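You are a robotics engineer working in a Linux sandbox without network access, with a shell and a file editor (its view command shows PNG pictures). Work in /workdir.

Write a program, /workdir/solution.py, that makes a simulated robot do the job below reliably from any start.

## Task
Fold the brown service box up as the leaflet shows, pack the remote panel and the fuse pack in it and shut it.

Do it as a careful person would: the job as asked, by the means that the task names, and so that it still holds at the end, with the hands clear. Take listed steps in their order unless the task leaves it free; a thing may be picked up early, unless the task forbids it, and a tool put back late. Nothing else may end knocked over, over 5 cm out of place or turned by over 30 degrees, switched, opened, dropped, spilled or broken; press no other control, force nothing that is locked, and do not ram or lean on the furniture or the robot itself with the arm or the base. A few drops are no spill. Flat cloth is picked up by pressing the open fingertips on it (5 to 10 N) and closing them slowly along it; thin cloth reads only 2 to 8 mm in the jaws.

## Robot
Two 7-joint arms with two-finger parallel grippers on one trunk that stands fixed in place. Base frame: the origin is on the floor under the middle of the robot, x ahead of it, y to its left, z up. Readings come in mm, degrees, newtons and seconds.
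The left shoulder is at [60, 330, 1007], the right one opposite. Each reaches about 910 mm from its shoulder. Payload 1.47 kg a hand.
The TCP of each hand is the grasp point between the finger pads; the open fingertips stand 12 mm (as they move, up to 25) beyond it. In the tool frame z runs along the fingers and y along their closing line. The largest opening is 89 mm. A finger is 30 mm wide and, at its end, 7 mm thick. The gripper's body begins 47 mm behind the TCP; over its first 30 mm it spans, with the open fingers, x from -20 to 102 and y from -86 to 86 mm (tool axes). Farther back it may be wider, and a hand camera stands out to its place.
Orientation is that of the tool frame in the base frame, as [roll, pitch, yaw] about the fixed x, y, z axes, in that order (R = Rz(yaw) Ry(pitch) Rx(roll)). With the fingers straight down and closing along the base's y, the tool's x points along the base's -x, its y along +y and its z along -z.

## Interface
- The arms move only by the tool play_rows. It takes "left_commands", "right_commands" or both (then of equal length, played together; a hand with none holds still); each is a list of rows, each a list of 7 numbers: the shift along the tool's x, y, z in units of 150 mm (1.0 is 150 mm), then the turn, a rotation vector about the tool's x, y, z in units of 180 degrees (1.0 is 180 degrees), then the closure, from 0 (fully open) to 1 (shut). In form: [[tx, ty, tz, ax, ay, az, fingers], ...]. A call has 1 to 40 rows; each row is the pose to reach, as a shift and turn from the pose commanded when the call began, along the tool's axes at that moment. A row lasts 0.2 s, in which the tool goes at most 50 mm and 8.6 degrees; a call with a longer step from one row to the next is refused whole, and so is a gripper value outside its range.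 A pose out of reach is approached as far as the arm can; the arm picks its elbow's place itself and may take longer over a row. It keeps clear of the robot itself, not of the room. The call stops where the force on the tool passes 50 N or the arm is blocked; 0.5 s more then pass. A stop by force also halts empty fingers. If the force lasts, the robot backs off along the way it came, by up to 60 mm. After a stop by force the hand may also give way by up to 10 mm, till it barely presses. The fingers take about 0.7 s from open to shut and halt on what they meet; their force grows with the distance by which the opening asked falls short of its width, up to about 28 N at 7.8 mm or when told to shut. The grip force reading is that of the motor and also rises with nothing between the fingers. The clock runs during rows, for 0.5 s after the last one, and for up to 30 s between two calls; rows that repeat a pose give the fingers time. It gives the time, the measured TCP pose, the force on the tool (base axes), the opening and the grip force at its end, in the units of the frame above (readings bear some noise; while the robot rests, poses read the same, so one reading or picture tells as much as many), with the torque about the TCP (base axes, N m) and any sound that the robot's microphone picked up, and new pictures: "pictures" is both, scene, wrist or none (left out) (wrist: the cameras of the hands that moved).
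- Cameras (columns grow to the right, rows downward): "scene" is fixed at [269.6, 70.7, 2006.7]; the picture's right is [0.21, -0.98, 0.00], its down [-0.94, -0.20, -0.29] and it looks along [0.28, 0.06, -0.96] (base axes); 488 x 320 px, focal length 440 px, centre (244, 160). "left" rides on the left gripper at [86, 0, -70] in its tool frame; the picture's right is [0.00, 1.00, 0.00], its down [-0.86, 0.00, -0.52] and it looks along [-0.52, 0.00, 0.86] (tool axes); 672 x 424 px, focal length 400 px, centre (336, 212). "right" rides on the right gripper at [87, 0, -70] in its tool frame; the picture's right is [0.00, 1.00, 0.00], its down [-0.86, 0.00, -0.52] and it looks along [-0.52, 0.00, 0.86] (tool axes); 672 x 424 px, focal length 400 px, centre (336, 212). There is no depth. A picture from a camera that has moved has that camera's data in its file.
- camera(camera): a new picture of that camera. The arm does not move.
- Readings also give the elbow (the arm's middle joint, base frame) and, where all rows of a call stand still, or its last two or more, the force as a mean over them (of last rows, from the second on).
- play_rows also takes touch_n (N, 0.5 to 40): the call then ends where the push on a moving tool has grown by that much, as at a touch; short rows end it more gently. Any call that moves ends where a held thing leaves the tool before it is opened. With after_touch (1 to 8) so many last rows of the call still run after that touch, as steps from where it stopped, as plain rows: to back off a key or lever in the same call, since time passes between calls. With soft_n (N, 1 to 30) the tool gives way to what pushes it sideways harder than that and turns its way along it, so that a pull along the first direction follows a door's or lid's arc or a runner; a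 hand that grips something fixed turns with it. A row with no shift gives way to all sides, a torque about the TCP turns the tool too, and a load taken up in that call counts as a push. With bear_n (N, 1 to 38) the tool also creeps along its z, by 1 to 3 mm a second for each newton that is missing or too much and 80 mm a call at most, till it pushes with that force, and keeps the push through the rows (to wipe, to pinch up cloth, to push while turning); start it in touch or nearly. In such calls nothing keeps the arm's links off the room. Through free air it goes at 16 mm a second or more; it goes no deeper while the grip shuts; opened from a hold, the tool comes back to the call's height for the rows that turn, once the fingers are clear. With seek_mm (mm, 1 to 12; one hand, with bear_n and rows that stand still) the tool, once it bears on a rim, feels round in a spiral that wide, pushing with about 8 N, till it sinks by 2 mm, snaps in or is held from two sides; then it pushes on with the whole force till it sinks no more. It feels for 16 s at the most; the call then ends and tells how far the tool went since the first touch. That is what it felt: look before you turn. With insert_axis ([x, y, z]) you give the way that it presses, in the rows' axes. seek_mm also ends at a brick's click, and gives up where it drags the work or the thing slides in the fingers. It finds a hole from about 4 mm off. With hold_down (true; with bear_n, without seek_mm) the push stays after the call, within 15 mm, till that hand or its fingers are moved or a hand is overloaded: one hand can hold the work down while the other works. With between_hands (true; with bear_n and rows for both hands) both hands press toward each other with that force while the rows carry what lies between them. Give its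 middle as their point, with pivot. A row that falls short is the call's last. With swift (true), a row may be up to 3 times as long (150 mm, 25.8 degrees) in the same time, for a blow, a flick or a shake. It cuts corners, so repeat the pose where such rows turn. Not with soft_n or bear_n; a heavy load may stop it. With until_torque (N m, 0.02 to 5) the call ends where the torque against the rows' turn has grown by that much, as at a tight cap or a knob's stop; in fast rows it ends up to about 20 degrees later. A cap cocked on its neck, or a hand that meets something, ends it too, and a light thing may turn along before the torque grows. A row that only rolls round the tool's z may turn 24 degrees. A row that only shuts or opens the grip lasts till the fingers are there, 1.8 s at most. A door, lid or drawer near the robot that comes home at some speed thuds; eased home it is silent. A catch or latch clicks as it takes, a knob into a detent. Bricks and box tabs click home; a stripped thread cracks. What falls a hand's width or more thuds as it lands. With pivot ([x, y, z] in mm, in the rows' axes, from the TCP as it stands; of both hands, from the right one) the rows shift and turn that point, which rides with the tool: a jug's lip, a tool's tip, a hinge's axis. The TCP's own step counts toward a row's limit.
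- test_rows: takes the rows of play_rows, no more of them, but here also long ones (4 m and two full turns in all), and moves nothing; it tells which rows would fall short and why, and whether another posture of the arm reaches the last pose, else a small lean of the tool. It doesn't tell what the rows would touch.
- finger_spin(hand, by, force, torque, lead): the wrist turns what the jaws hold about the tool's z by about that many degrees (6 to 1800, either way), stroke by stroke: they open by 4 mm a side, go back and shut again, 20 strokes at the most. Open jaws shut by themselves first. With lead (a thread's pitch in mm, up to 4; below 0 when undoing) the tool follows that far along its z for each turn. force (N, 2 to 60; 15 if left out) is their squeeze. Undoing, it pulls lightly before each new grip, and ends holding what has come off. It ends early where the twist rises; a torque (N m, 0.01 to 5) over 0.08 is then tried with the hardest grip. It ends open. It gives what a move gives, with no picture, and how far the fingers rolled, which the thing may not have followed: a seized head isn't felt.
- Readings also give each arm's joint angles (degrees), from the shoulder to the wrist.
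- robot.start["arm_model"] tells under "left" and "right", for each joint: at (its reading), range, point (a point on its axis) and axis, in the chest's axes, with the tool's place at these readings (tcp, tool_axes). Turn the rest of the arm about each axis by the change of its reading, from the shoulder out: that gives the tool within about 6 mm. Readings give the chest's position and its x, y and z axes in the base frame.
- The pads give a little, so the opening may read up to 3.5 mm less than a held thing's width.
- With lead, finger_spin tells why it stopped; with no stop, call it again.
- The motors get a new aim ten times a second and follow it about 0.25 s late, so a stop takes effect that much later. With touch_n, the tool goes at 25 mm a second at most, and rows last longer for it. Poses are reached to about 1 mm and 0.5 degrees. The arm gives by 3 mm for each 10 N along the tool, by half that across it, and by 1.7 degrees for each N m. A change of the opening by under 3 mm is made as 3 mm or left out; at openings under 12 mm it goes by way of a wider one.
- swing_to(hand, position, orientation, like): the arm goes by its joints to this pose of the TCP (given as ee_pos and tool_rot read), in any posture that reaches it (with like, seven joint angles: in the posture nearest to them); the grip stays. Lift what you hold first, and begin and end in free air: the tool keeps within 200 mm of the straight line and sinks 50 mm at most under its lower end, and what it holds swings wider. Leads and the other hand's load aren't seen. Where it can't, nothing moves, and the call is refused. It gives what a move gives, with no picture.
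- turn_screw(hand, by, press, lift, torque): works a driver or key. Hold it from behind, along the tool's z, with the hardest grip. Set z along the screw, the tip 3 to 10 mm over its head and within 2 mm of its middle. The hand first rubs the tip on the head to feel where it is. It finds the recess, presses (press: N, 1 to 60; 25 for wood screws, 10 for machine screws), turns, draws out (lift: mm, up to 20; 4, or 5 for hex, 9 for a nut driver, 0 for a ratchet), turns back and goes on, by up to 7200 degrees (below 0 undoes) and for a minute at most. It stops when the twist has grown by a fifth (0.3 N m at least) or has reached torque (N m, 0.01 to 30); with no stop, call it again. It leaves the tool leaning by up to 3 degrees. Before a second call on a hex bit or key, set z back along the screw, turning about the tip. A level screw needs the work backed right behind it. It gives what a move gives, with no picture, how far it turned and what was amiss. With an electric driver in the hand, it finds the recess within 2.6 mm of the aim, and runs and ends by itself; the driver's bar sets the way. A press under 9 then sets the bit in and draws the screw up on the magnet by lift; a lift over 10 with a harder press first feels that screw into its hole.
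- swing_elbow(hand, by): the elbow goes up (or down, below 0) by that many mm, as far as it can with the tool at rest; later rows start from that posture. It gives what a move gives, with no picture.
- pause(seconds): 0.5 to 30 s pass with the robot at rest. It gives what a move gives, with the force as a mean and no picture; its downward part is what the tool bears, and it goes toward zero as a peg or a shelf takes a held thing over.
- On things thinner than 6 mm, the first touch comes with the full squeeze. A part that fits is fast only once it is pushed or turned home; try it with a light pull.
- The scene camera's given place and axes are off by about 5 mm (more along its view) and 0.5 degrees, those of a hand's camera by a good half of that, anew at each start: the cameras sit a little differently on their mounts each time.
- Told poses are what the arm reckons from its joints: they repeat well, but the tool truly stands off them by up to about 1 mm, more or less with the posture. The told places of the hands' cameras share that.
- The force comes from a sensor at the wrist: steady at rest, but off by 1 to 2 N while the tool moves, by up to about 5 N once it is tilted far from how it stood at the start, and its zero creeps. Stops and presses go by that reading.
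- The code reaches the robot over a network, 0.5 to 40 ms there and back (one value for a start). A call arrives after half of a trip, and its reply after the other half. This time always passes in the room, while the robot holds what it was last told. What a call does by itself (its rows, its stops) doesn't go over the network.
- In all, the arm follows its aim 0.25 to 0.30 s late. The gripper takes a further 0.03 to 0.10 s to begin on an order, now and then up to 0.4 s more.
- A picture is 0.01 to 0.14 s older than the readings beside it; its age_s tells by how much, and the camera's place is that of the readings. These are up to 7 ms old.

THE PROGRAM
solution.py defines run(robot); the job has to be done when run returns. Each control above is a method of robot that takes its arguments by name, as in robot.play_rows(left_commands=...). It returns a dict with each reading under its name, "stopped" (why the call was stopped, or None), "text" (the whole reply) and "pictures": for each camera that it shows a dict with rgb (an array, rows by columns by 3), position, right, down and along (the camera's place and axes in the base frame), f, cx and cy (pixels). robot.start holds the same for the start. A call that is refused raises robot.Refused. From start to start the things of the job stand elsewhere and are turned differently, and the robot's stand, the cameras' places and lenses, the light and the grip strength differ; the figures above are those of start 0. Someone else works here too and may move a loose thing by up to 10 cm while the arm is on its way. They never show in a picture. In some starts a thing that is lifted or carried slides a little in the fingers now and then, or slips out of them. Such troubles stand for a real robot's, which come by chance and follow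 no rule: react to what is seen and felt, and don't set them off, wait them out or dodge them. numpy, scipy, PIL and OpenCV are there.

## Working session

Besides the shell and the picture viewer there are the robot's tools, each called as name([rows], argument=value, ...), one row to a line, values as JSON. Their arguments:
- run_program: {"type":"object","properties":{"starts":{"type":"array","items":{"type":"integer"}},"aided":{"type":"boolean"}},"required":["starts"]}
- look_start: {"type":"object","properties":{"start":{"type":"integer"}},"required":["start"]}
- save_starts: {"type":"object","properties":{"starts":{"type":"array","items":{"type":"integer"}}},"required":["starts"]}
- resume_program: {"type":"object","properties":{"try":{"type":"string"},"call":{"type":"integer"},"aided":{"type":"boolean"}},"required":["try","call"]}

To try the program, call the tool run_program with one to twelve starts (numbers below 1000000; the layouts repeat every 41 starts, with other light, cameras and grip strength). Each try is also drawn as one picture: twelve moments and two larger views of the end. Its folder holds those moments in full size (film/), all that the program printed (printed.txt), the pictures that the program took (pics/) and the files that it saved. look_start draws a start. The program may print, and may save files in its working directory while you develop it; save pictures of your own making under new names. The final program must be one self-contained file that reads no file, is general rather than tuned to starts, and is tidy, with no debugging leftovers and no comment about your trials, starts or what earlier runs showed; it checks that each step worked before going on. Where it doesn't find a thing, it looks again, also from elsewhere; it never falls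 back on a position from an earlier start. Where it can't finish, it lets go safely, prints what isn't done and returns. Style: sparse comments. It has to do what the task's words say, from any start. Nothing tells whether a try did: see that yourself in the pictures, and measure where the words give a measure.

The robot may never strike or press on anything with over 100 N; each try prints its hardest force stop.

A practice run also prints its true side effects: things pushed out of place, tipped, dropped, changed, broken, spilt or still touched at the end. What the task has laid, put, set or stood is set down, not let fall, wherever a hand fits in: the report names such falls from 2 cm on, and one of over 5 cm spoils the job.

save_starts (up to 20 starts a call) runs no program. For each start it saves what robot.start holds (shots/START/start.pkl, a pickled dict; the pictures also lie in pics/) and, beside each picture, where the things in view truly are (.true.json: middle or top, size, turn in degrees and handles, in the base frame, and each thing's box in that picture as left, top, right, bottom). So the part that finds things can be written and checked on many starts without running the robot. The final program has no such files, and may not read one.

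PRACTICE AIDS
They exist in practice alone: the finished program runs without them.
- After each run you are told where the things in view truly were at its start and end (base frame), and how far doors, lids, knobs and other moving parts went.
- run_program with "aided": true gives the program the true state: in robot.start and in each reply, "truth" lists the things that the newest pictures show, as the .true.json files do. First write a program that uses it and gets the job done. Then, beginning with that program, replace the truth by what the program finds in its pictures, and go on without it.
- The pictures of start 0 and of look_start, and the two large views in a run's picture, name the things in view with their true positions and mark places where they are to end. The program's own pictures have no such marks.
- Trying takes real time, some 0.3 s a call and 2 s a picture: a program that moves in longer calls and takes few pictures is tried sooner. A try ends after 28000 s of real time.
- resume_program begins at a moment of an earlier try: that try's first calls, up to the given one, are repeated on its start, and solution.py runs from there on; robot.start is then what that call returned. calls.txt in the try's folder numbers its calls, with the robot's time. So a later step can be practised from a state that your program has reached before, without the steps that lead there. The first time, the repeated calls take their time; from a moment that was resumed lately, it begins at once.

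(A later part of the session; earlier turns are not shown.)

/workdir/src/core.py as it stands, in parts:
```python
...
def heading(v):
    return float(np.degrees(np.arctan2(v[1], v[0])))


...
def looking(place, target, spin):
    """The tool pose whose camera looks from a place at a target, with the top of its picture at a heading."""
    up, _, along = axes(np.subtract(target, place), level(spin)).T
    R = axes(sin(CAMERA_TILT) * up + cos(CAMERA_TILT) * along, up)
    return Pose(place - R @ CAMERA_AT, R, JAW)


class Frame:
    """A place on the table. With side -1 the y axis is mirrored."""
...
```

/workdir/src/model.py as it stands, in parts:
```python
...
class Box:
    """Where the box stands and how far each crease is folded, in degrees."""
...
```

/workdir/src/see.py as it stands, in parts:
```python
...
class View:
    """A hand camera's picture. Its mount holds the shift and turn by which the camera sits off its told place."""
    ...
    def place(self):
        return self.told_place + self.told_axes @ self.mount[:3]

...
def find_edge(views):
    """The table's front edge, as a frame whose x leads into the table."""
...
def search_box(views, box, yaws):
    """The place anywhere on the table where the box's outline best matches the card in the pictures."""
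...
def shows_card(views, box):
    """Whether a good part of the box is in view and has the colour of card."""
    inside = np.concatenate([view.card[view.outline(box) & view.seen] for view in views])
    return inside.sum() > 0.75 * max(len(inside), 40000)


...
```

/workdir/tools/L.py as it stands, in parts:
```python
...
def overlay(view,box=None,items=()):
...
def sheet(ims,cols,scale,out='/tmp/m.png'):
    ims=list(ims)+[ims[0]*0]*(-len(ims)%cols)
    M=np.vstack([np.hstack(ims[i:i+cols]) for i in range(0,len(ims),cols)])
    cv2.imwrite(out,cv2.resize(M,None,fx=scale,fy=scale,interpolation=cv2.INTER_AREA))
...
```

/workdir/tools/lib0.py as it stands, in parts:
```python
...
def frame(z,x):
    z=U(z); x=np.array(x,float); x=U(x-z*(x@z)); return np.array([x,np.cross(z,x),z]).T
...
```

run_program(starts=[235,238,242,1000,2345,31337,4711,50505,6061,777,8192,99999], aided=false)

```text
start 235: the program ran to its end; ended at 759 s after 309 calls; force stops 0; side effects: none; picture: runs/066_start235/film.png
truly, at the start (base frame, mm): brown service box middle [548.0, 305.0, 741.0], turned -149.0 degrees; remote panel middle [691.0, -141.0, 751.0], turned 9.0 degrees; brown service box inside top [549.0, 304.0, 743.0], turned -149.0 degrees; fuse pack middle [536.0, -118.0, 752.0], turned 105.0 degrees; brown service box right side middle [457.0, 251.0, 741.0], turned to -0.0 degrees (shut 90.0, open 0.0); brown service box right front ear middle [402.0, 344.0, 741.0], turned to -0.0 degrees (shut 90.0, open 0.0); brown service box right back ear middle [511.0, 160.0, 741.0], turned to 0.0 degrees (shut 90.0, open 0.0); brown service box front wall middle [494.0, 397.0, 741.0], turned to -0.0 degrees (shut 90.0, open 0.0); brown service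 box wall top middle [480.0, 421.0, 741.0], turned to -0.0 degrees (shut 90.0, open 0.0); brown service box back wall middle [602.0, 214.0, 741.0], turned to -0.0 degrees (shut 90.0, open 0.0); brown service box inner wall middle [466.0, 445.0, 741.0], turned to 0.0 degrees (shut 90.0, open 0.0); brown service box right lid wing middle [573.0, 75.0, 741.0], turned to 0.0 degrees (shut 90.0, open 0.0); brown service box left side middle [640.0, 359.0, 741.0], turned to -0.0 degrees (shut 90.0, open 0.0); brown service box left front ear middle [585.0, 452.0, 741.0], turned to -0.0 degrees (shut 90.0, open 0.0); brown service box lid middle [654.0, 127.0, 741.0], turned to 0.0 degrees (shut 90.0, open 0.0)
truly, at the end (base frame, mm): 
truly, parts that move: brown service box right side turns from 90 (shut) to 0 (open) degrees: -0 at the start, -0.4 to 135.7 on the way, 89.6 at the end; brown service box right front ear turns from 90 (shut) to 0 (open) degrees: -0 at the start, -2.2 to 160.1 on the way, 89.6 at the end; brown service box right back ear turns from 90 (shut) to 0 (open) degrees: 0 at the start, -2.2 to 160 on the way, 92.2 at the end; brown service box front wall turns from 90 (shut) to 0 (open) degrees: -0 at the start, -0 to 90.5 on the way, 89.5 at the end; brown service box wall top turns from 90 (shut) to 0 (open) degrees: -0 at the start, -0 to 98 on the way, 80.4 at the end; brown service box back wall turns from 90 (shut) to 0 (open) degrees: -0 at the start, -0.4 to 90.5 on the way, 89.4 at the end; brown service box inner wall turns from 90 (shut) to 0 (open) degrees: 0 at the start, 0 to 108.4 on the way, 98.6 at the end; brown service box right lid wing turns from 90 (shut) to 0 (open) degrees: 0 at the start, 0 to 165.6 on the way, 87.9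 at the end
The box is folded, packed and shut.

start 238: the program ran to its end; ended at 659 s after 280 calls; force stops 0; side effects: none; picture: runs/066_start238/film.png
truly, at the start (base frame, mm): brown service box middle [593.0, 294.0, 741.0], turned 41.0 degrees; remote panel middle [608.0, -90.0, 751.0], turned -88.0 degrees; brown service box inside top [592.0, 296.0, 743.0], turned 41.0 degrees; fuse pack middle [622.0, 38.0, 752.0], turned 60.0 degrees; brown service box left lid wing middle [383.0, 391.0, 741.0], turned to 0.0 degrees (shut 90.0, open 0.0); brown service box lid middle [458.0, 451.0, 741.0], turned to -0.0 degrees (shut 90.0, open 0.0); brown service box back wall middle [524.0, 375.0, 741.0], turned to -0.0 degrees (shut 90.0, open 0.0); brown service box left back ear middle [444.0, 305.0, 741.0], turned to 0.0 degrees (shut 90.0, open 0.0); brown service box lid flap middle [395.0, 524.0, 741.0], turned to 0.0 degrees (shut 90.0, open 0.0); brown service box right lid wing middle [528.0, 516.0, 741.0], turned to 0.0 degrees (shut 90.0, open 0.0); brown service box right back ear middle [604.0, 444.0, 741.0], turned to 0.0 degrees (shut 90.0, open 0.0); brown service box left side middle [513.0, 225.0, 741.0], turned to 0.0 degrees (shut 90.0, open 0.0); brown service box right side middle [674.0, 364.0, 741.0], turned to -0.0 degrees (shut 90.0, open 0.0); brown service box front wall middle [663.0, 214.0, 741.0], turned to -0.0 degrees (shut 90.0, open 0.0); brown service box left front ear middle [583.0, 144.0, 741.0], turned to -0.0 degrees (shut 90.0, open 0.0); brown service box wall top middle [681.0, 193.0, 741.0], turned to -0.0 degrees (shut 90.0, open 0.0)
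truly, at the end (base frame, mm): 
truly, parts that move: brown service box left lid wing turns from 90 (shut) to 0 (open) degrees: 0 at the start, 0 to 168.5 on the way, 87.9 at the end; brown service box lid turns from 90 (shut) to 0 (open) degrees: -0 at the start, -2.7 to 92.4 on the way, 92.4 at the end; brown service box back wall turns from 90 (shut) to 0 (open) degrees: -0 at the start, -0.6 to 90.5 on the way, 90.1 at the end; brown service box left back ear turns from 90 (shut) to 0 (open) degrees: 0 at the start, -2.3 to 159.4 on the way, 93.1 at the end; brown service box lid flap turns from 90 (shut) to 0 (open) degrees: 0 at the start, 0 to 122.2 on the way, 87.9 at the end; brown service box right lid wing turns from 90 (shut) to 0 (open) degrees: 0 at the start, 0 to 167.9 on the way, 87.9 at the end; brown service box right back ear turns from 90 (shut) to 0 (open) degrees: 0 at the start, -0.6 to 161.7 on the way, 93.2 at the end; brown service box left side turns from 90 (shut) to 0 (open) degrees: 0 at the start, -2.5 to 135.8 on the way, 89.6 at the end
The box is folded, packed and shut.

start 242: the program ran to its end; ended at 641 s after 275 calls; force stops 0; side effects: none; picture: runs/066_start242/film.png
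truly, at the start (base frame, mm): brown service box middle [552.0, 75.0, 741.0], turned 12.0 degrees; remote panel middle [585.0, -242.0, 751.0], turned 118.0 degrees; brown service box inside top [551.0, 77.0, 743.0], turned 12.0 degrees; fuse pack middle [838.0, -244.0, 752.0], turned 172.0 degrees; brown service box left back ear middle [427.0, 158.0, 741.0], turned to 0.0 degrees (shut 90.0, open 0.0); brown service box left lid wing middle [416.0, 262.0, 741.0], turned to 0.0 degrees (shut 90.0, open 0.0); brown service box back wall middle [530.0, 179.0, 741.0], turned to -0.0 degrees (shut 90.0, open 0.0); brown service box lid middle [510.0, 278.0, 741.0], turned to 0.0 degrees (shut 90.0, open 0.0); brown service box left side middle [448.0, 54.0, 741.0], turned to -0.0 degrees (shut 90.0, open 0.0); brown service box left front ear middle [469.0, -51.0, 741.0], turned to -0.0 degrees (shut 90.0, open 0.0); brown service box inner wall middle [584.0, -83.0, 741.0], turned to 0.0 degrees (shut 90.0, open 0.0); brown service box wall top middle [579.0, -56.0, 741.0], turned to -0.0 degrees (shut 90.0, open 0.0); brown service box lid flap middle [491.0, 373.0, 741.0], turned to 0.0 degrees (shut 90.0, open 0.0); brown service box right back ear middle [634.0, 200.0, 741.0], turned to 0.0 degrees (shut 90.0, open 0.0); brown service box right lid wing middle [604.0, 301.0, 741.0], turned to 0.0 degrees (shut 90.0, open 0.0); brown service box front wall middle [573.0, -29.0, 741.0], turned to -0.0 degrees (shut 90.0, open 0.0)
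truly, at the end (base frame, mm): brown service box inside top [496.0, 70.0, 743.0], turned -3.0 degrees
truly, parts that move: brown service box left back ear turns from 90 (shut) to 0 (open) degrees: 0 at the start, -2.2 to 159.4 on the way, 92.5 at the end; brown service box left lid wing turns from 90 (shut) to 0 (open) degrees: 0 at the start, 0 to 166.9 on the way, 87.9 at the end; brown service box back wall turns from 90 (shut) to 0 (open) degrees: -0 at the start, -0.2 to 90.5 on the way, 89.6 at the end; brown service box lid turns from 90 (shut) to 0 (open) degrees: 0 at the start, -2.7 to 92.8 on the way, 92.8 at the end; brown service box left side turns from 90 (shut) to 0 (open) degrees: -0 at the start, -2.4 to 135.6 on the way, 89.6 at the end; brown service box left front ear turns from 90 (shut) to 0 (open) degrees: -0 at the start, -2.2 to 159.4 on the way, 89.6 at the end; brown service box inner wall turns from 90 (shut) to 0 (open) degrees: 0 at the start, 0 to 107.4 on the way, 96 at the end; brown service box wall top turns from 90 (shut) to 0 (open) degrees: -0 at the start, -0 to 97.6 on the way, 83.1 at the end
The box is folded, packed and shut.

start 1000: the program ran to its end; ended at 696 s after 297 calls; force stops 0; side effects: none; picture: runs/066_start1000/film.png
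truly, at the start (base frame, mm): brown service box middle [492.0, 310.0, 741.0], turned 165.0 degrees; remote panel middle [773.0, -111.0, 751.0], turned 111.0 degrees; brown service box inside top [492.0, 309.0, 743.0], turned 165.0 degrees; fuse pack middle [599.0, -67.0, 752.0], turned 14.0 degrees; brown service box right back ear middle [362.0, 236.0, 741.0], turned to 0.0 degrees (shut 90.0, open 0.0); brown service box right side middle [390.0, 338.0, 741.0], turned to 0.0 degrees (shut 90.0, open 0.0); brown service box back wall middle [464.0, 208.0, 741.0], turned to -0.0 degrees (shut 90.0, open 0.0); brown service box right lid wing middle [344.0, 133.0, 741.0], turned to 0.0 degrees (shut 90.0, open 0.0); brown service box lid middle [437.0, 110.0, 741.0], turned to 0.0 degrees (shut 90.0, open 0.0); brown service box right front ear middle [418.0, 442.0, 741.0], turned to -0.0 degrees (shut 90.0, open 0.0); brown service box front wall middle [520.0, 413.0, 741.0], turned to -0.0 degrees (shut 90.0, open 0.0); brown service box left back ear middle [567.0, 180.0, 741.0], turned to 0.0 degrees (shut 90.0, open 0.0); brown service box left side middle [595.0, 282.0, 741.0], turned to -0.0 degrees (shut 90.0, open 0.0); brown service box wall top middle [528.0, 440.0, 741.0], turned to -0.0 degrees (shut 90.0, open 0.0); brown service box left lid wing middle [529.0, 82.0, 741.0], turned to 0.0 degrees (shut 90.0, open 0.0); brown service box inner wall middle [535.0, 466.0, 741.0], turned to 0.0 degrees (shut 90.0, open 0.0)
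truly, at the end (base frame, mm): 
truly, parts that move: brown service box right back ear turns from 90 (shut) to 0 (open) degrees: 0 at the start, -4.1 to 162.2 on the way, 92.5 at the end; brown service box right side turns from 90 (shut) to 0 (open) degrees: 0 at the start, -2.7 to 136.9 on the way, 89.6 at the end; brown service box back wall turns from 90 (shut) to 0 (open) degrees: -0 at the start, -0.4 to 90.5 on the way, 89.7 at the end; brown service box right lid wing turns from 90 (shut) to 0 (open) degrees: 0 at the start, 0 to 168.4 on the way, 87.9 at the end; brown service box lid turns from 90 (shut) to 0 (open) degrees: 0 at the start, -2.7 to 92.7 on the way, 92.7 at the end; brown service box right front ear turns from 90 (shut) to 0 (open) degrees: -0 at the start, -4.1 to 159.6 on the way, 89.6 at the end; brown service box front wall turns from 90 (shut) to 0 (open) degrees: -0 at the start, -0 to 90.5 on the way, 89.5 at the end; brown service box left back ear turns from 90 (shut) to 0 (open) degrees: 0 at the start, 0 to 163 on the way, 92.5 at the end
The box is folded, packed and shut.

start 2345: the program ran to its end; ended at 709 s after 299 calls; force stops 0; side effects: none; picture: runs/066_start2345/film.png
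truly, at the start (base frame, mm): brown service box middle [507.0, 157.0, 741.0], turned 137.0 degrees; remote panel middle [432.0, -261.0, 751.0], turned -55.0 degrees; brown service box inside top [505.0, 155.0, 743.0], turned 137.0 degrees; fuse pack middle [665.0, -299.0, 752.0], turned 110.0 degrees; brown service box back wall middle [434.0, 79.0, 741.0], turned to -0.0 degrees (shut 90.0, open 0.0); brown service box right back ear middle [357.0, 151.0, 741.0], turned to 0.0 degrees (shut 90.0, open 0.0); brown service box right side middle [429.0, 229.0, 741.0], turned to 0.0 degrees (shut 90.0, open 0.0); brown service box left back ear middle [512.0, 7.0, 741.0], turned to 0.0 degrees (shut 90.0, open 0.0); brown service box left side middle [584.0, 84.0, 741.0], turned to -0.0 degrees (shut 90.0, open 0.0); brown service box lid middle [366.0, 5.0, 741.0], turned to -0.0 degrees (shut 90.0, open 0.0); brown service box right lid wing middle [293.0, 67.0, 741.0], turned to 0.0 degrees (shut 90.0, open 0.0); brown service box front wall middle [579.0, 235.0, 741.0], turned to -0.0 degrees (shut 90.0, open 0.0); brown service box right front ear middle [502.0, 307.0, 741.0], turned to -0.0 degrees (shut 90.0, open 0.0); brown service box left lid wing middle [434.0, -63.0, 741.0], turned to 0.0 degrees (shut 90.0, open 0.0); brown service box wall top middle [598.0, 255.0, 741.0], turned to -0.0 degrees (shut 90.0, open 0.0); brown service box left front ear middle [657.0, 163.0, 741.0], turned to -0.0 degrees (shut 90.0, open 0.0)
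truly, at the end (base frame, mm): 
truly, parts that move: brown service box back wall turns from 90 (shut) to 0 (open) degrees: -0 at the start, -0.7 to 90.5 on the way, 89.6 at the end; brown service box right back ear turns from 90 (shut) to 0 (open) degrees: 0 at the start, -2.8 to 159.7 on the way, 92.5 at the end; brown service box right side turns from 90 (shut) to 0 (open) degrees: 0 at the start, -2.6 to 136.1 on the way, 89.6 at the end; brown service box left back ear turns from 90 (shut) to 0 (open) degrees: 0 at the start, -0.3 to 159.9 on the way, 92.5 at the end; brown service box left side turns from 90 (shut) to 0 (open) degrees: -0 at the start, -0 to 130.1 on the way, 89.6 at the end; brown service box lid turns from 90 (shut) to 0 (open) degrees: -0 at the start, -2.7 to 92.9 on the way, 92.9 at the end; brown service box right lid wing turns from 90 (shut) to 0 (open) degrees: 0 at the start, 0 to 164 on the way, 87.9 at the end; brown service box front wall turns from 90 (shut) to 0 (open) degrees: -0 at the start, -0 to 90.5 on the way, 89.5 at the end
The box is folded, packed and shut.

start 31337: the program ran to its end; ended at 690 s after 299 calls; force stops 0; side effects: none; picture: runs/066_start31337/film.png
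truly, at the start (base frame, mm): brown service box middle [578.0, 218.0, 741.0], turned 157.0 degrees; remote panel middle [819.0, -68.0, 751.0], turned -108.0 degrees; brown service box inside top [578.0, 216.0, 743.0], turned 157.0 degrees; fuse pack middle [643.0, -58.0, 752.0], turned -35.0 degrees; brown service box right side middle [480.0, 260.0, 741.0], turned to 0.0 degrees (shut 90.0, open 0.0); brown service box right back ear middle [439.0, 162.0, 741.0], turned to 0.0 degrees (shut 90.0, open 0.0); brown service box right front ear middle [523.0, 358.0, 741.0], turned to -0.0 degrees (shut 90.0, open 0.0); brown service box right lid wing middle [408.0, 62.0, 741.0], turned to 0.0 degrees (shut 90.0, open 0.0); brown service box back wall middle [537.0, 120.0, 741.0], turned to -0.0 degrees (shut 90.0, open 0.0); brown service box front wall middle [620.0, 316.0, 741.0], turned to -0.0 degrees (shut 90.0, open 0.0); brown service box wall top middle [631.0, 342.0, 741.0], turned to -0.0 degrees (shut 90.0, open 0.0); brown service box lid middle [497.0, 27.0, 741.0], turned to -0.0 degrees (shut 90.0, open 0.0); brown service box inner wall middle [641.0, 367.0, 741.0], turned to 0.0 degrees (shut 90.0, open 0.0)
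truly, at the end (base frame, mm): 
truly, parts that move: brown service box right side turns from 90 (shut) to 0 (open) degrees: 0 at the start, -0.2 to 135 on the way, 89.5 at the end; brown service box right back ear turns from 90 (shut) to 0 (open) degrees: 0 at the start, -1.4 to 161.4 on the way, 92.9 at the end; brown service box right front ear turns from 90 (shut) to 0 (open) degrees: -0 at the start, -1.4 to 160.2 on the way, 89.6 at the end; brown service box right lid wing turns from 90 (shut) to 0 (open) degrees: 0 at the start, 0 to 167.2 on the way, 87.8 at the end; brown service box back wall turns from 90 (shut) to 0 (open) degrees: -0 at the start, -0.1 to 90.5 on the way, 90 at the end; brown service box front wall turns from 90 (shut) to 0 (open) degrees: -0 at the start, -0 to 90.5 on the way, 89.5 at the end; brown service box wall top turns from 90 (shut) to 0 (open) degrees: -0 at the start, -0 to 97.2 on the way, 80.5 at the end; brown service box lid turns from 90 (shut) to 0 (open) degrees: -0 at the start, -2.8 to 92.2 on the way, 92.2 at the end
The box is folded, packed and shut.

start 4711: the program ran to its end; ended at 645 s after 272 calls; force stops 0; side effects: none; picture: runs/066_start4711/film.png
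truly, at the start (base frame, mm): brown service box middle [552.0, 75.0, 741.0], turned 12.0 degrees; remote panel middle [585.0, -242.0, 751.0], turned 118.0 degrees; brown service box inside top [551.0, 77.0, 743.0], turned 12.0 degrees; fuse pack middle [838.0, -244.0, 752.0], turned 172.0 degrees; brown service box left back ear middle [427.0, 158.0, 741.0], turned to 0.0 degrees (shut 90.0, open 0.0); brown service box left front ear middle [469.0, -51.0, 741.0], turned to -0.0 degrees (shut 90.0, open 0.0); brown service box left side middle [448.0, 54.0, 741.0], turned to -0.0 degrees (shut 90.0, open 0.0); brown service box inner wall middle [584.0, -83.0, 741.0], turned to 0.0 degrees (shut 90.0, open 0.0); brown service box wall top middle [579.0, -56.0, 741.0], turned to -0.0 degrees (shut 90.0, open 0.0); brown service box left lid wing middle [416.0, 262.0, 741.0], turned to 0.0 degrees (shut 90.0, open 0.0); brown service box back wall middle [530.0, 179.0, 741.0], turned to -0.0 degrees (shut 90.0, open 0.0); brown service box front wall middle [573.0, -29.0, 741.0], turned to -0.0 degrees (shut 90.0, open 0.0); brown service box lid middle [510.0, 278.0, 741.0], turned to 0.0 degrees (shut 90.0, open 0.0); brown service box right back ear middle [634.0, 200.0, 741.0], turned to 0.0 degrees (shut 90.0, open 0.0); brown service box right side middle [656.0, 97.0, 741.0], turned to -0.0 degrees (shut 90.0, open 0.0); brown service box right front ear middle [677.0, -9.0, 741.0], turned to -0.0 degrees (shut 90.0, open 0.0)
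truly, at the end (base frame, mm): 
truly, parts that move: brown service box left back ear turns from 90 (shut) to 0 (open) degrees: 0 at the start, -3.6 to 163.1 on the way, 92.6 at the end; brown service box left front ear turns from 90 (shut) to 0 (open) degrees: -0 at the start, -3.6 to 159.5 on the way, 89.6 at the end; brown service box left side turns from 90 (shut) to 0 (open) degrees: -0 at the start, -5.1 to 136.5 on the way, 89.5 at the end; brown service box inner wall turns from 90 (shut) to 0 (open) degrees: 0 at the start, 0 to 108.4 on the way, 96.9 at the end; brown service box wall top turns from 90 (shut) to 0 (open) degrees: -0 at the start, -0 to 97.6 on the way, 82.2 at the end; brown service box left lid wing turns from 90 (shut) to 0 (open) degrees: 0 at the start, 0 to 166.3 on the way, 87.8 at the end; brown service box back wall turns from 90 (shut) to 0 (open) degrees: -0 at the start, -0.4 to 90.5 on the way, 89.7 at the end; brown service box front wall turns from 90 (shut) to 0 (open) degrees: -0 at the start, -0 to 90.5 on the way, 89.5 at the end
The box is folded, packed and shut.

start 50505: the program ran to its end; ended at 61 s after 37 calls; force stops 0; side effects: none; picture: runs/066_start50505/film.png
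truly, at the start (base frame, mm): brown service box middle [606.0, 359.0, 741.0], turned 1.0 degrees; remote panel middle [745.0, 83.0, 751.0], turned -38.0 degrees; brown service box inside top [606.0, 360.0, 743.0], turned 1.0 degrees; fuse pack middle [618.0, 53.0, 752.0], turned -25.0 degrees; brown service box left back ear middle [498.0, 462.0, 741.0], turned to 0.0 degrees (shut 90.0, open 0.0); brown service box left side middle [500.0, 357.0, 741.0], turned to -0.0 degrees (shut 90.0, open 0.0); brown service box left lid wing middle [506.0, 567.0, 741.0], turned to 0.0 degrees (shut 90.0, open 0.0); brown service box inner wall middle [609.0, 197.0, 741.0], turned to 0.0 degrees (shut 90.0, open 0.0); brown service box left front ear middle [502.0, 249.0, 741.0], turned to -0.0 degrees (shut 90.0, open 0.0); brown service box back wall middle [604.0, 465.0, 741.0], turned to -0.0 degrees (shut 90.0, open 0.0); brown service box wall top middle [609.0, 225.0, 741.0], turned to -0.0 degrees (shut 90.0, open 0.0); brown service box lid middle [602.0, 566.0, 741.0], turned to 0.0 degrees (shut 90.0, open 0.0); brown service box front wall middle [608.0, 252.0, 741.0], turned to -0.0 degrees (shut 90.0, open 0.0); brown service box lid flap middle [600.0, 662.0, 741.0], turned to 0.0 degrees (shut 90.0, open 0.0)
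truly, at the end (base frame, mm): brown service box middle [606.0, 359.0, 741.0], turned 1.0 degrees; remote panel middle [745.0, 83.0, 751.0], turned -38.0 degrees; brown service box inside top [606.0, 360.0, 743.0], turned 1.0 degrees; fuse pack middle [592.0, -283.0, 752.0], turned -85.0 degrees; brown service box left lid wing middle [506.0, 567.0, 741.0], turned to 0.0 degrees (shut 90.0, open 0.0); brown service box left back ear middle [498.0, 462.0, 741.0], turned to 0.0 degrees (shut 90.0, open 0.0); brown service box lid middle [602.0, 566.0, 741.0], turned to 0.0 degrees (shut 90.0, open 0.0); brown service box back wall middle [604.0, 465.0, 741.0], turned to -0.0 degrees (shut 90.0, open 0.0); brown service box left side middle [500.0, 357.0, 741.0], turned to -0.0 degrees (shut 90.0, open 0.0); brown service box lid flap middle [600.0, 662.0, 741.0], turned to 0.0 degrees (shut 90.0, open 0.0); brown service box right lid wing middle [698.0, 571.0, 741.0], turned to 0.0 degrees (shut 90.0, open 0.0); brown service box right back ear middle [710.0, 466.0, 741.0], turned to 0.0 degrees (shut 90.0, open 0.0); brown service box left front ear middle [502.0, 249.0, 741.0], turned to -0.0 degrees (shut 90.0, open 0.0)
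truly, parts that move: brown service box left back ear turns from 90 (shut) to 0 (open) degrees: 0 at the start, 0 to 0 on the way, 0 at the end; brown service box left side turns from 90 (shut) to 0 (open) degrees: -0 at the start, -0 to -0 on the way, -0 at the end; brown service box left lid wing turns from 90 (shut) to 0 (open) degrees: 0 at the start, 0 to 0 on the way, 0 at the end; brown service box inner wall turns from 90 (shut) to 0 (open) degrees: 0 at the start, 0 to 0 on the way, 0 at the end; brown service box left front ear turns from 90 (shut) to 0 (open) degrees: -0 at the start, -0 to -0 on the way, -0 at the end; brown service box back wall turns from 90 (shut) to 0 (open) degrees: -0 at the start, -0 to -0 on the way, -0 at the end; brown service box wall top turns from 90 (shut) to 0 (open) degrees: -0 at the start, -0 to -0 on the way, -0 at the end; brown service box lid turns from 90 (shut) to 0 (open) degrees: 0 at the start, 0 to 0 on the way, 0 at the end
Stopped: there is no room to put the remote panel aside. Not done: make room; measure the left camera; bring the box to the table's edge; measure the right camera; raise the far side; raise the near side; fold the front ears in; fold the back ears in; raise the front wall; roll it over the ears; raise the back wall; fold the far wing in; fold the near wing in; fold the flap in; pack the remote panel and the fuse pack; shut the lid; take the hands away.

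start 6061: the program ran to its end; ended at 708 s after 304 calls; force stops 0; side effects: none; picture: runs/066_start6061/film.png
truly, at the start (base frame, mm): brown service box middle [606.0, 359.0, 741.0], turned 1.0 degrees; remote panel middle [745.0, 83.0, 751.0], turned -38.0 degrees; brown service box inside top [606.0, 360.0, 743.0], turned 1.0 degrees; fuse pack middle [618.0, 53.0, 752.0], turned -25.0 degrees; brown service box left side middle [500.0, 357.0, 741.0], turned to -0.0 degrees (shut 90.0, open 0.0); brown service box left back ear middle [498.0, 462.0, 741.0], turned to 0.0 degrees (shut 90.0, open 0.0); brown service box left front ear middle [502.0, 249.0, 741.0], turned to -0.0 degrees (shut 90.0, open 0.0); brown service box left lid wing middle [506.0, 567.0, 741.0], turned to 0.0 degrees (shut 90.0, open 0.0); brown service box back wall middle [604.0, 465.0, 741.0], turned to -0.0 degrees (shut 90.0, open 0.0); brown service box front wall middle [608.0, 253.0, 741.0], turned to -0.0 degrees (shut 90.0, open 0.0); brown service box lid middle [602.0, 566.0, 741.0], turned to 0.0 degrees (shut 90.0, open 0.0); brown service box wall top middle [609.0, 225.0, 741.0], turned to -0.0 degrees (shut 90.0, open 0.0); brown service box inner wall middle [609.0, 197.0, 741.0], turned to 0.0 degrees (shut 90.0, open 0.0); brown service box right side middle [712.0, 361.0, 741.0], turned to -0.0 degrees (shut 90.0, open 0.0); brown service box right back ear middle [710.0, 467.0, 741.0], turned to 0.0 degrees (shut 90.0, open 0.0)
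truly, at the end (base frame, mm): brown service box inside top [573.0, -20.0, 743.0], turned 2.0 degrees
truly, parts that move: brown service box left side turns from 90 (shut) to 0 (open) degrees: -0 at the start, -4.5 to 135.6 on the way, 89.6 at the end; brown service box left back ear turns from 90 (shut) to 0 (open) degrees: 0 at the start, -2.2 to 162.4 on the way, 92.4 at the end; brown service box left front ear turns from 90 (shut) to 0 (open) degrees: -0 at the start, -2.2 to 160 on the way, 89.6 at the end; brown service box left lid wing turns from 90 (shut) to 0 (open) degrees: 0 at the start, 0 to 165 on the way, 87.9 at the end; brown service box back wall turns from 90 (shut) to 0 (open) degrees: -0 at the start, -0.1 to 90.5 on the way, 89.5 at the end; brown service box front wall turns from 90 (shut) to 0 (open) degrees: -0 at the start, -0 to 90.5 on the way, 89.5 at the end; brown service box lid turns from 90 (shut) to 0 (open) degrees: 0 at the start, -2.7 to 92.9 on the way, 92.9 at the end; brown service box wall top turns from 90 (shut) to 0 (open) degrees: -0 at the start, -0 to 95.7 on the way, 82 at the end
The box is folded, packed and shut.

start 777: the program ran to its end; ended at 655 s after 282 calls; force stops 0; side effects: none; picture: runs/066_start777/film.png
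truly, at the start (base frame, mm): brown service box middle [593.0, 161.0, 741.0], turned 25.0 degrees; remote panel middle [489.0, -273.0, 751.0], turned 108.0 degrees; brown service box inside top [592.0, 162.0, 743.0], turned 25.0 degrees; fuse pack middle [591.0, -147.0, 752.0], turned 161.0 degrees; brown service box left back ear middle [452.0, 212.0, 741.0], turned to 0.0 degrees (shut 90.0, open 0.0); brown service box left side middle [496.0, 116.0, 741.0], turned to -0.0 degrees (shut 90.0, open 0.0); brown service box left lid wing middle [417.0, 312.0, 741.0], turned to 0.0 degrees (shut 90.0, open 0.0); brown service box back wall middle [548.0, 257.0, 741.0], turned to -0.0 degrees (shut 90.0, open 0.0); brown service box left front ear middle [541.0, 19.0, 741.0], turned to -0.0 degrees (shut 90.0, open 0.0); brown service box lid middle [506.0, 349.0, 741.0], turned to 0.0 degrees (shut 90.0, open 0.0); brown service box front wall middle [637.0, 64.0, 741.0], turned to -0.0 degrees (shut 90.0, open 0.0); brown service box right back ear middle [645.0, 301.0, 741.0], turned to 0.0 degrees (shut 90.0, open 0.0); brown service box wall top middle [649.0, 39.0, 741.0], turned to -0.0 degrees (shut 90.0, open 0.0); brown service box right side middle [689.0, 205.0, 741.0], turned to -0.0 degrees (shut 90.0, open 0.0); brown service box lid flap middle [465.0, 436.0, 741.0], turned to 0.0 degrees (shut 90.0, open 0.0); brown service box right lid wing middle [592.0, 392.0, 741.0], turned to 0.0 degrees (shut 90.0, open 0.0)
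truly, at the end (base frame, mm): 
truly, parts that move: brown service box left back ear turns from 90 (shut) to 0 (open) degrees: 0 at the start, -2.7 to 159.2 on the way, 91.8 at the end; brown service box left side turns from 90 (shut) to 0 (open) degrees: -0 at the start, -2.4 to 136 on the way, 89.6 at the end; brown service box left lid wing turns from 90 (shut) to 0 (open) degrees: 0 at the start, 0 to 167.7 on the way, 87.9 at the end; brown service box back wall turns from 90 (shut) to 0 (open) degrees: -0 at the start, -0.6 to 90.5 on the way, 89.1 at the end; brown service box left front ear turns from 90 (shut) to 0 (open) degrees: -0 at the start, -2.7 to 159.1 on the way, 89.6 at the end; brown service box lid turns from 90 (shut) to 0 (open) degrees: 0 at the start, -2.7 to 93.3 on the way, 93.3 at the end; brown service box front wall turns from 90 (shut) to 0 (open) degrees: -0 at the start, -0 to 90.5 on the way, 89.5 at the end; brown service box right back ear turns from 90 (shut) to 0 (open) degrees: 0 at the start, -0.3 to 158.9 on the way, 91.8 at the end
The box is folded, packed and shut.

start 8192: the program ran to its end; ended at 662 s after 281 calls; force stops 0; side effects: none; picture: runs/066_start8192/film.png
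truly, at the start (base frame, mm): brown service box middle [593.0, 294.0, 741.0], turned 41.0 degrees; remote panel middle [608.0, -90.0, 751.0], turned -88.0 degrees; brown service box inside top [592.0, 295.0, 743.0], turned 41.0 degrees; fuse pack middle [622.0, 38.0, 752.0], turned 60.0 degrees; brown service box left back ear middle [444.0, 305.0, 741.0], turned to 0.0 degrees (shut 90.0, open 0.0); brown service box left side middle [513.0, 225.0, 741.0], turned to 0.0 degrees (shut 90.0, open 0.0); brown service box left lid wing middle [383.0, 391.0, 741.0], turned to 0.0 degrees (shut 90.0, open 0.0); brown service box back wall middle [524.0, 374.0, 741.0], turned to -0.0 degrees (shut 90.0, open 0.0); brown service box lid middle [458.0, 451.0, 741.0], turned to -0.0 degrees (shut 90.0, open 0.0); brown service box left front ear middle [583.0, 143.0, 741.0], turned to -0.0 degrees (shut 90.0, open 0.0); brown service box lid flap middle [395.0, 524.0, 741.0], turned to 0.0 degrees (shut 90.0, open 0.0); brown service box front wall middle [663.0, 214.0, 741.0], turned to -0.0 degrees (shut 90.0, open 0.0); brown service box right back ear middle [605.0, 443.0, 741.0], turned to 0.0 degrees (shut 90.0, open 0.0); brown service box wall top middle [681.0, 192.0, 741.0], turned to -0.0 degrees (shut 90.0, open 0.0); brown service box right lid wing middle [529.0, 516.0, 741.0], turned to 0.0 degrees (shut 90.0, open 0.0)
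truly, at the end (base frame, mm): 
truly, parts that move: brown service box left back ear turns from 90 (shut) to 0 (open) degrees: 0 at the start, -2.7 to 163.2 on the way, 92.5 at the end; brown service box left side turns from 90 (shut) to 0 (open) degrees: 0 at the start, -3.3 to 136 on the way, 89.6 at the end; brown service box left lid wing turns from 90 (shut) to 0 (open) degrees: 0 at the start, 0 to 167 on the way, 87.9 at the end; brown service box back wall turns from 90 (shut) to 0 (open) degrees: -0 at the start, -0.4 to 90.5 on the way, 89.6 at the end; brown service box lid turns from 90 (shut) to 0 (open) degrees: -0 at the start, -2.7 to 92.9 on the way, 92.9 at the end; brown service box left front ear turns from 90 (shut) to 0 (open) degrees: -0 at the start, -2.7 to 161.1 on the way, 89.6 at the end; brown service box lid flap turns from 90 (shut) to 0 (open) degrees: 0 at the start, 0 to 125.1 on the way, 87.3 at the end; brown service box front wall turns from 90 (shut) to 0 (open) degrees: -0 at the start, -0 to 90.5 on the way, 89.5 at the end
The box is folded, packed and shut.

start 99999: the program ran to its end; ended at 697 s after 283 calls; force stops 0; side effects: none; picture: runs/066_start99999/film.png
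truly, at the start (base frame, mm): brown service box middle [672.0, 291.0, 741.0], turned -3.0 degrees; remote panel middle [628.0, -204.0, 751.0], turned -92.0 degrees; brown service box inside top [672.0, 292.0, 743.0], turned -3.0 degrees; fuse pack middle [709.0, -59.0, 752.0], turned 168.0 degrees; brown service box left side middle [566.0, 296.0, 741.0], turned to -0.0 degrees (shut 90.0, open 0.0); brown service box left front ear middle [561.0, 189.0, 741.0], turned to -0.0 degrees (shut 90.0, open 0.0); brown service box left back ear middle [572.0, 402.0, 741.0], turned to 0.0 degrees (shut 90.0, open 0.0); brown service box front wall middle [667.0, 185.0, 741.0], turned to -0.0 degrees (shut 90.0, open 0.0); brown service box wall top middle [666.0, 157.0, 741.0], turned to -0.0 degrees (shut 90.0, open 0.0); brown service box inner wall middle [664.0, 129.0, 741.0], turned to 0.0 degrees (shut 90.0, open 0.0); brown service box back wall middle [678.0, 397.0, 741.0], turned to -0.0 degrees (shut 90.0, open 0.0); brown service box left lid wing middle [587.0, 506.0, 741.0], turned to 0.0 degrees (shut 90.0, open 0.0); brown service box lid middle [683.0, 498.0, 741.0], turned to 0.0 degrees (shut 90.0, open 0.0); brown service box right side middle [778.0, 285.0, 741.0], turned to -0.0 degrees (shut 90.0, open 0.0); brown service box right front ear middle [773.0, 178.0, 741.0], turned to -0.0 degrees (shut 90.0, open 0.0); brown service box right back ear middle [784.0, 391.0, 741.0], turned to 0.0 degrees (shut 90.0, open 0.0)
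truly, at the end (base frame, mm): 
truly, parts that move: brown service box left side turns from 90 (shut) to 0 (open) degrees: -0 at the start, -2.4 to 135.7 on the way, 89.6 at the end; brown service box left front ear turns from 90 (shut) to 0 (open) degrees: -0 at the start, -2.2 to 160.2 on the way, 89.6 at the end; brown service box left back ear turns from 90 (shut) to 0 (open) degrees: 0 at the start, -2.1 to 160.3 on the way, 93.2 at the end; brown service box front wall turns from 90 (shut) to 0 (open) degrees: -0 at the start, -0 to 90.5 on the way, 89.5 at the end; brown service box wall top turns from 90 (shut) to 0 (open) degrees: -0 at the start, -0 to 97.3 on the way, 80 at the end; brown service box inner wall turns from 90 (shut) to 0 (open) degrees: 0 at the start, 0 to 109.2 on the way, 99.1 at the end; brown service box back wall turns from 90 (shut) to 0 (open) degrees: -0 at the start, -0.5 to 90.5 on the way, 90.3 at the end; brown service box left lid wing turns from 90 (shut) to 0 (open) degrees: 0 at the start, 0 to 163 on the way, 87.9 at the end
The box is folded, packed and shut.
```

```bash
cd /workdir && ls runs/066_start50505 runs/066_start50505/pics; cut -c1-200 runs/066_start50505/calls.txt | tail -40; cat tools/mont.py; ls tools
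```

```text
runs/066_start50505:
calls.txt
film
film.png
pics
printed.txt
solution.py

runs/066_start50505/pics:
000_left.json
000_left.png
000_right.json
000_right.png
000_scene.json
000_scene.png
006_left.json
006_left.png
007_right.json
007_right.png
010_right.json
010_right.png
013_right.json
013_right.png
015_right.json
015_right.png
025_right.json
025_right.png
027_right.json
027_right.png
030_right.json
030_right.png
042_right.json
042_right.png
044_right.json
044_right.png
1 1.0 s play_rows
2 4.5 s swing_to
3 8.4 s swing_to
4 9.4 s play_rows
5 9.4 s camera
6 9.5 s camera
7 11.8 s play_rows
8 12.7 s play_rows
9 12.7 s camera
10 15.0 s play_rows
11 15.1 s camera
12 19.0 s play_rows
13 19.1 s camera
14 20.6 s play_rows
15 22.2 s play_rows
16 24.5 s play_rows
17 26.1 s play_rows
18 28.6 s play_rows
19 31.4 s play_rows
20 31.4 s camera
21 33.7 s play_rows
22 33.7 s camera
23 37.8 s play_rows
24 37.8 s camera
25 39.2 s play_rows
26 40.8 s play_rows
27 43.4 s play_rows
28 47.1 s play_rows
29 49.8 s play_rows
30 52.2 s play_rows
31 54.3 s play_rows
32 56.0 s swing_to
33 56.0 s camera
34 58.3 s play_rows
35 58.3 s camera
36 59.9 s play_rows
37 61.3 s play_rows
import sys,glob
from PIL import Image, ImageDraw
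# usage: mont.py out cols scale files...
out,cols,sc=sys.argv[1],int(sys.argv[2]),float(sys.argv[3]); fs=sys.argv[4:]
ims=[Image.open(f).convert('RGB') for f in fs]
W,H=int(672*sc),int(424*sc)
M=Image.new('RGB',(W*cols,H*((len(ims)+cols-1)//cols)))
for i,(f,im) in enumerate(zip(fs,ims)):
    k=min(W/im.width,H/im.height); im=im.resize((int(im.width*k),int(im.height*k)),Image.LANCZOS)
    ImageDraw.Draw(im).text((4,4),f.split('/')[-1][:-4],fill=(255,255,0))
    M.paste(im,(W*(i%cols),H*(i//cols)))
M.save(out)
L.py
ang.py
build.py
dry.py
ed.py
items.py
last
lg
lib0.py
mont.py
plan.py
rect.py
show.py
snaps
sum
```

View /workdir/runs/066_start50505/film.png

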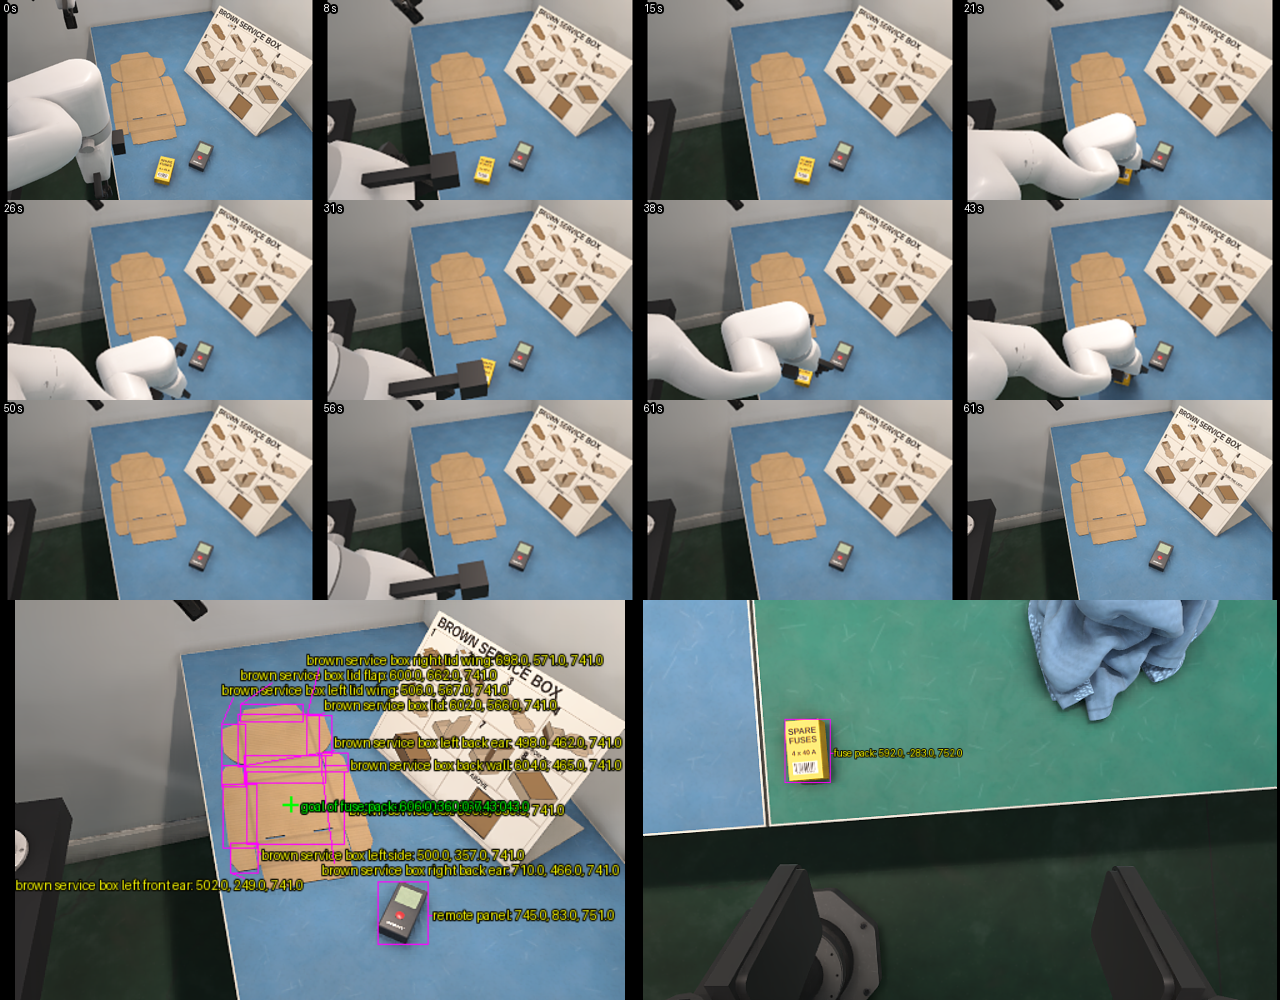

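```bash
cd /workdir && python3 tools/mont.py /tmp/m.png 3 0.75 runs/066_start50505/pics/0{07,10,13,15,25,27,30,42,44}_right.png; cat tools/L.py tools/items.py | head -80; cat runs/066_start50505/pics/042_right.json; ls runs | grep -E "start(34|75|116|6061)$"
```

```text
import pickle,json,glob,time,sys,os
for _f in ('core','model','see'): exec(compile(open(f'/workdir/src/{_f}.py').read(),_f,'exec'))
np.set_printoptions(precision=1,suppress=True,linewidth=200)
def overlay(view,box=None,items=()):
    im=np.clip(view.rgb,0,255).astype('u1')[:,:,::-1].copy()
    im[~view.seen]=im[~view.seen]//2+np.array([40,0,40],'u1')
    if box:
        for f in view.faces(box): cv2.polylines(im,[np.round(np.clip(f,-9999,9999)*8).astype('i4')],True,(0,0,255),1,cv2.LINE_AA,3)
    for it,fr in items:
        l,w,h=it.size; c=np.array([(-l/2,-w/2,h),(l/2,-w/2,h),(l/2,w/2,h),(-l/2,w/2,h)])
        cv2.polylines(im,[np.round(view.project(fr.point(c))*8).astype('i4')],True,(0,255,0),1,cv2.LINE_AA,3)
    return im
def sheet(ims,cols,scale,out='/tmp/m.png'):
    ims=list(ims)+[ims[0]*0]*(-len(ims)%cols)
    M=np.vstack([np.hstack(ims[i:i+cols]) for i in range(0,len(ims),cols)])
    cv2.imwrite(out,cv2.resize(M,None,fx=scale,fy=scale,interpolation=cv2.INTER_AREA))
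def looks(prefix):
    d=glob.glob(f'/workdir/runs/{prefix}*')[0]; out=[]; files=sorted(f for f in glob.glob(d+'/pics/*.png') if not f.split('/')[-1].startswith('000'))
    L=pickle.load(open(d+'/looks.pkl','rb')); files=files[len(files)-sum(len(l['n']) for l in L):]
    for l in L:
        st=l['state']; l['views']=[]
        for h,n in l['n']:
            f=files.pop(0); c=json.load(open(f[:-4]+'.json')); c['rgb']=cv2.imread(f)[:,:,::-1]
            l['views'].append(View(h,c,{k:Pose(*v) for k,v in l['hands'].items()},np.array(st['mounts'][h])))
        l['box']=st['box'] and Box(Frame(*st['box'][0]),st['box'][1]); l['edge']=st['edge'] and Frame(*st['edge']); out.append(l)
    return {l['n'][0][1]:l for l in out}
def startviews(n):
    st=pickle.load(open(f'/workdir/shots/{n}/start.pkl','rb'))
    P={h:Pose(np.array(st[h+'_ee_pos']),Rotation.from_euler('xyz',st[h+'_tool_rot'],degrees=True).as_matrix(),89.) for h in HANDS}
    T={t['name']:t for c in ('scene','left','right') for t in json.load(open(f'/workdir/shots/{n}/pics/000_{c}.true.json'))['things']}
    return [View(h,st['pictures'][h],P,np.zeros(6)) for h in HANDS],T
exec(open('/workdir/tools/L.py').read())
M=[]
for nm in ('match_face','match_block'):
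    def w(f):
        def g(*a):
            r=f(*a); M.append(r); return r
        return g
    globals()[nm]=w(globals()[nm])
def test(tag,v,T):
    out=''
    for it in ITEMS:
        t=T.get(it.name); M.clear(); f=find_item([v],it,Frame((300,0),0))
        vis=t and sample(v.seen,v.project(Frame(t['centre'],t['yaw']+90).point(block((-55,0,55),(-32,0,32),(0,22))))[None]).min()>.5
        oth=[round(m,2) for x,m in M if t and np.linalg.norm(x[:2]-t['centre'][:2])>30 and m<1.25]
        if f and t: out+=f" {it.name[0]}({np.linalg.norm((f.origin-t['centre'])[:2]):.0f},{wrap(f.yaw-t['yaw']-90,180):.0f},{min(m for x,m in M):.2f})"
        elif vis: out+=f" {it.name[0]} MISS {[round(m,2) for x,m in M]}"
        if oth: out+=f" OTHER{oth}"
    if out: print(tag,out,end=' | ')
t0=time.time()
for a in sys.argv[1:]:
    if a=='starts':
        for n in range(43):
            vs,T=startviews(n)
            for v in vs: test(n,v,T)
    else:
        for n,l in looks(a).items():
            for v in l['views']: test(n,v,l['truth'])
    print('\n')
print(time.time()-t0)
{"position": [543.1, -244.1, 1260.1], "right": [-0.001, -1.0, -0.0011], "down": [-1.0, 0.001, 0.0016], "along": [-0.0016, 0.0011, -1.0], "f": 400.5, "cx": 336.0, "cy": 212.0, "age_s": 0.083}015_start34
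060_start75
066_start6061
```

View /tmp/m.png

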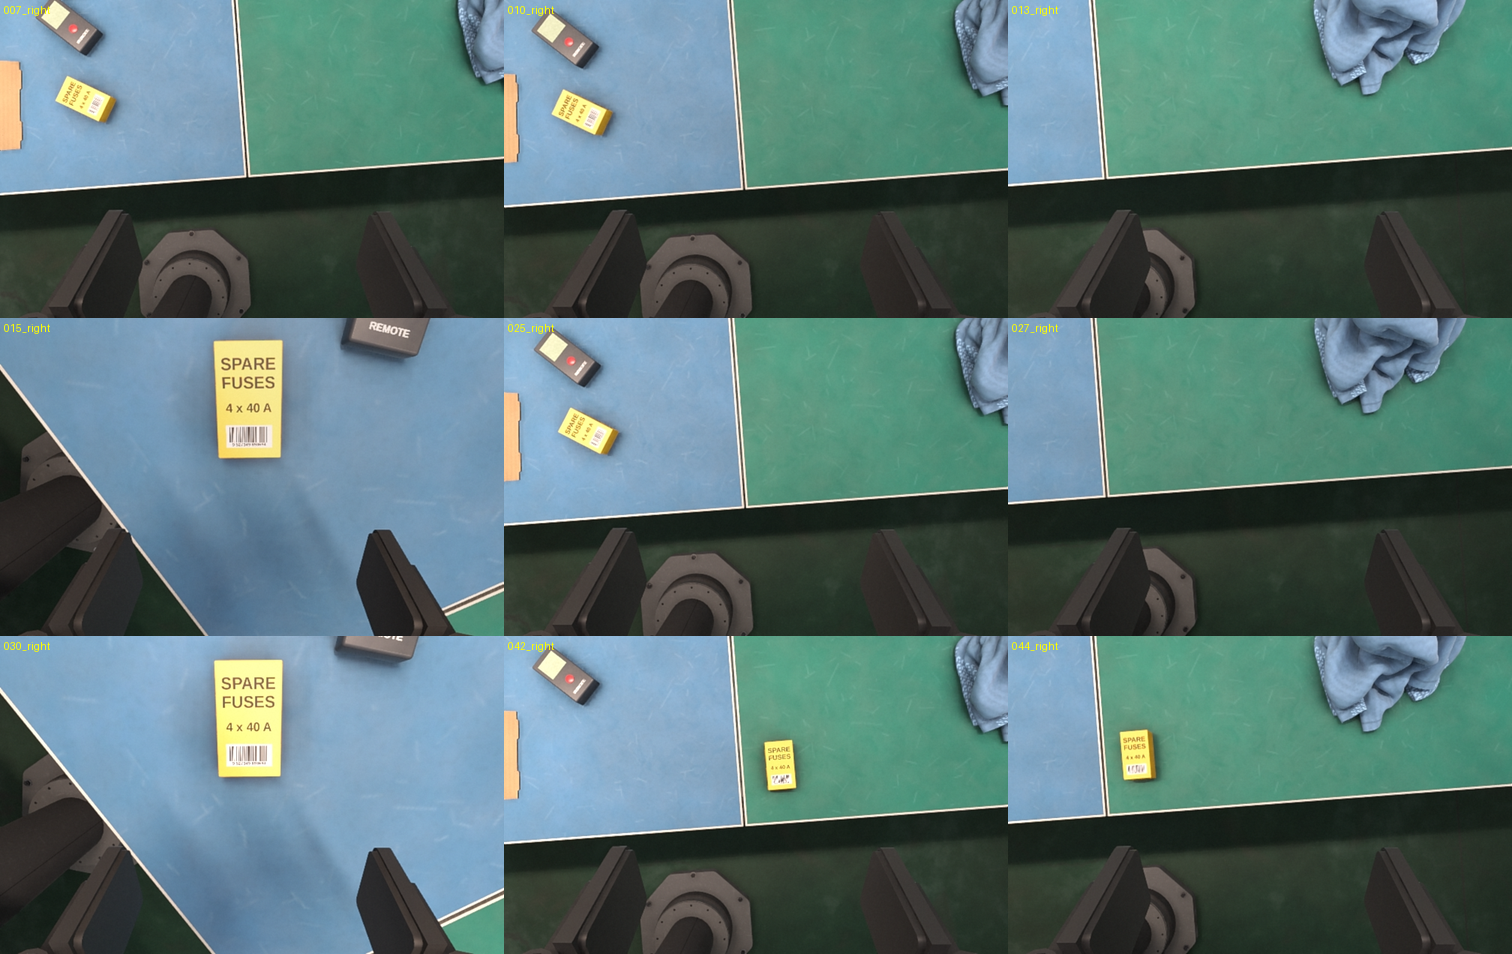

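```bash
cd /workdir && cat > tools/F.py <<'E'
exec(open('/workdir/tools/L.py').read())
exec(compile(open('/workdir/src/job.py').read(),'job','exec'))
def pic(run,name):
    f=glob.glob(f'/workdir/runs/{run}/pics/{name}*.png')[0]; c=json.load(open(f[:-4]+'.json')); c['rgb']=cv2.imread(f)[:,:,::-1]
    c['hand']='left' if 'left' in f.split('/')[-1] else 'right'; return c
def pose_of(c):
    p=np.array(c['position']); return looking(p,p+np.array(c['along']),heading(-np.array(c['down'])))
def fviews(run,*names):
    cs=[pic(run,n) for n in names]; out=[]
    for c in cs:
        P={d['hand']:pose_of(d) for d in cs}; P[c['hand']]=pose_of(c)
        out.append(View(c['hand'],c,P,np.zeros(6)))
    return out
E
cat > /tmp/a.py <<'E'
exec(open('/workdir/tools/F.py').read())
ims=[]
for r in ('066_start50505','066_start6061'):
    vs=fviews(r,'006','007'); e=find_edge(vs); print(e.origin,e.yaw)
    b=search_box(vs, Box(Frame(vs[0].place(), 0)), range(0, 360, 5)); print(b.frame.origin,b.frame.yaw,shows_card(vs,b))
    for v in vs:
        ims.append(overlay(v,b)); ims.append(np.dstack([v.table,v.card,v.seen*0.3]).__mul__(255).astype('u1'))
sheet(ims,4,0.55)
E
python3 /tmp/a.py
```

```text
[360.3   0.  740. ] -3.988220204864532
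[606. 358. 740.] 0 True
[469.2   0.  740. ] 4.737368682738253
[606. 358. 740.] 0 True
```

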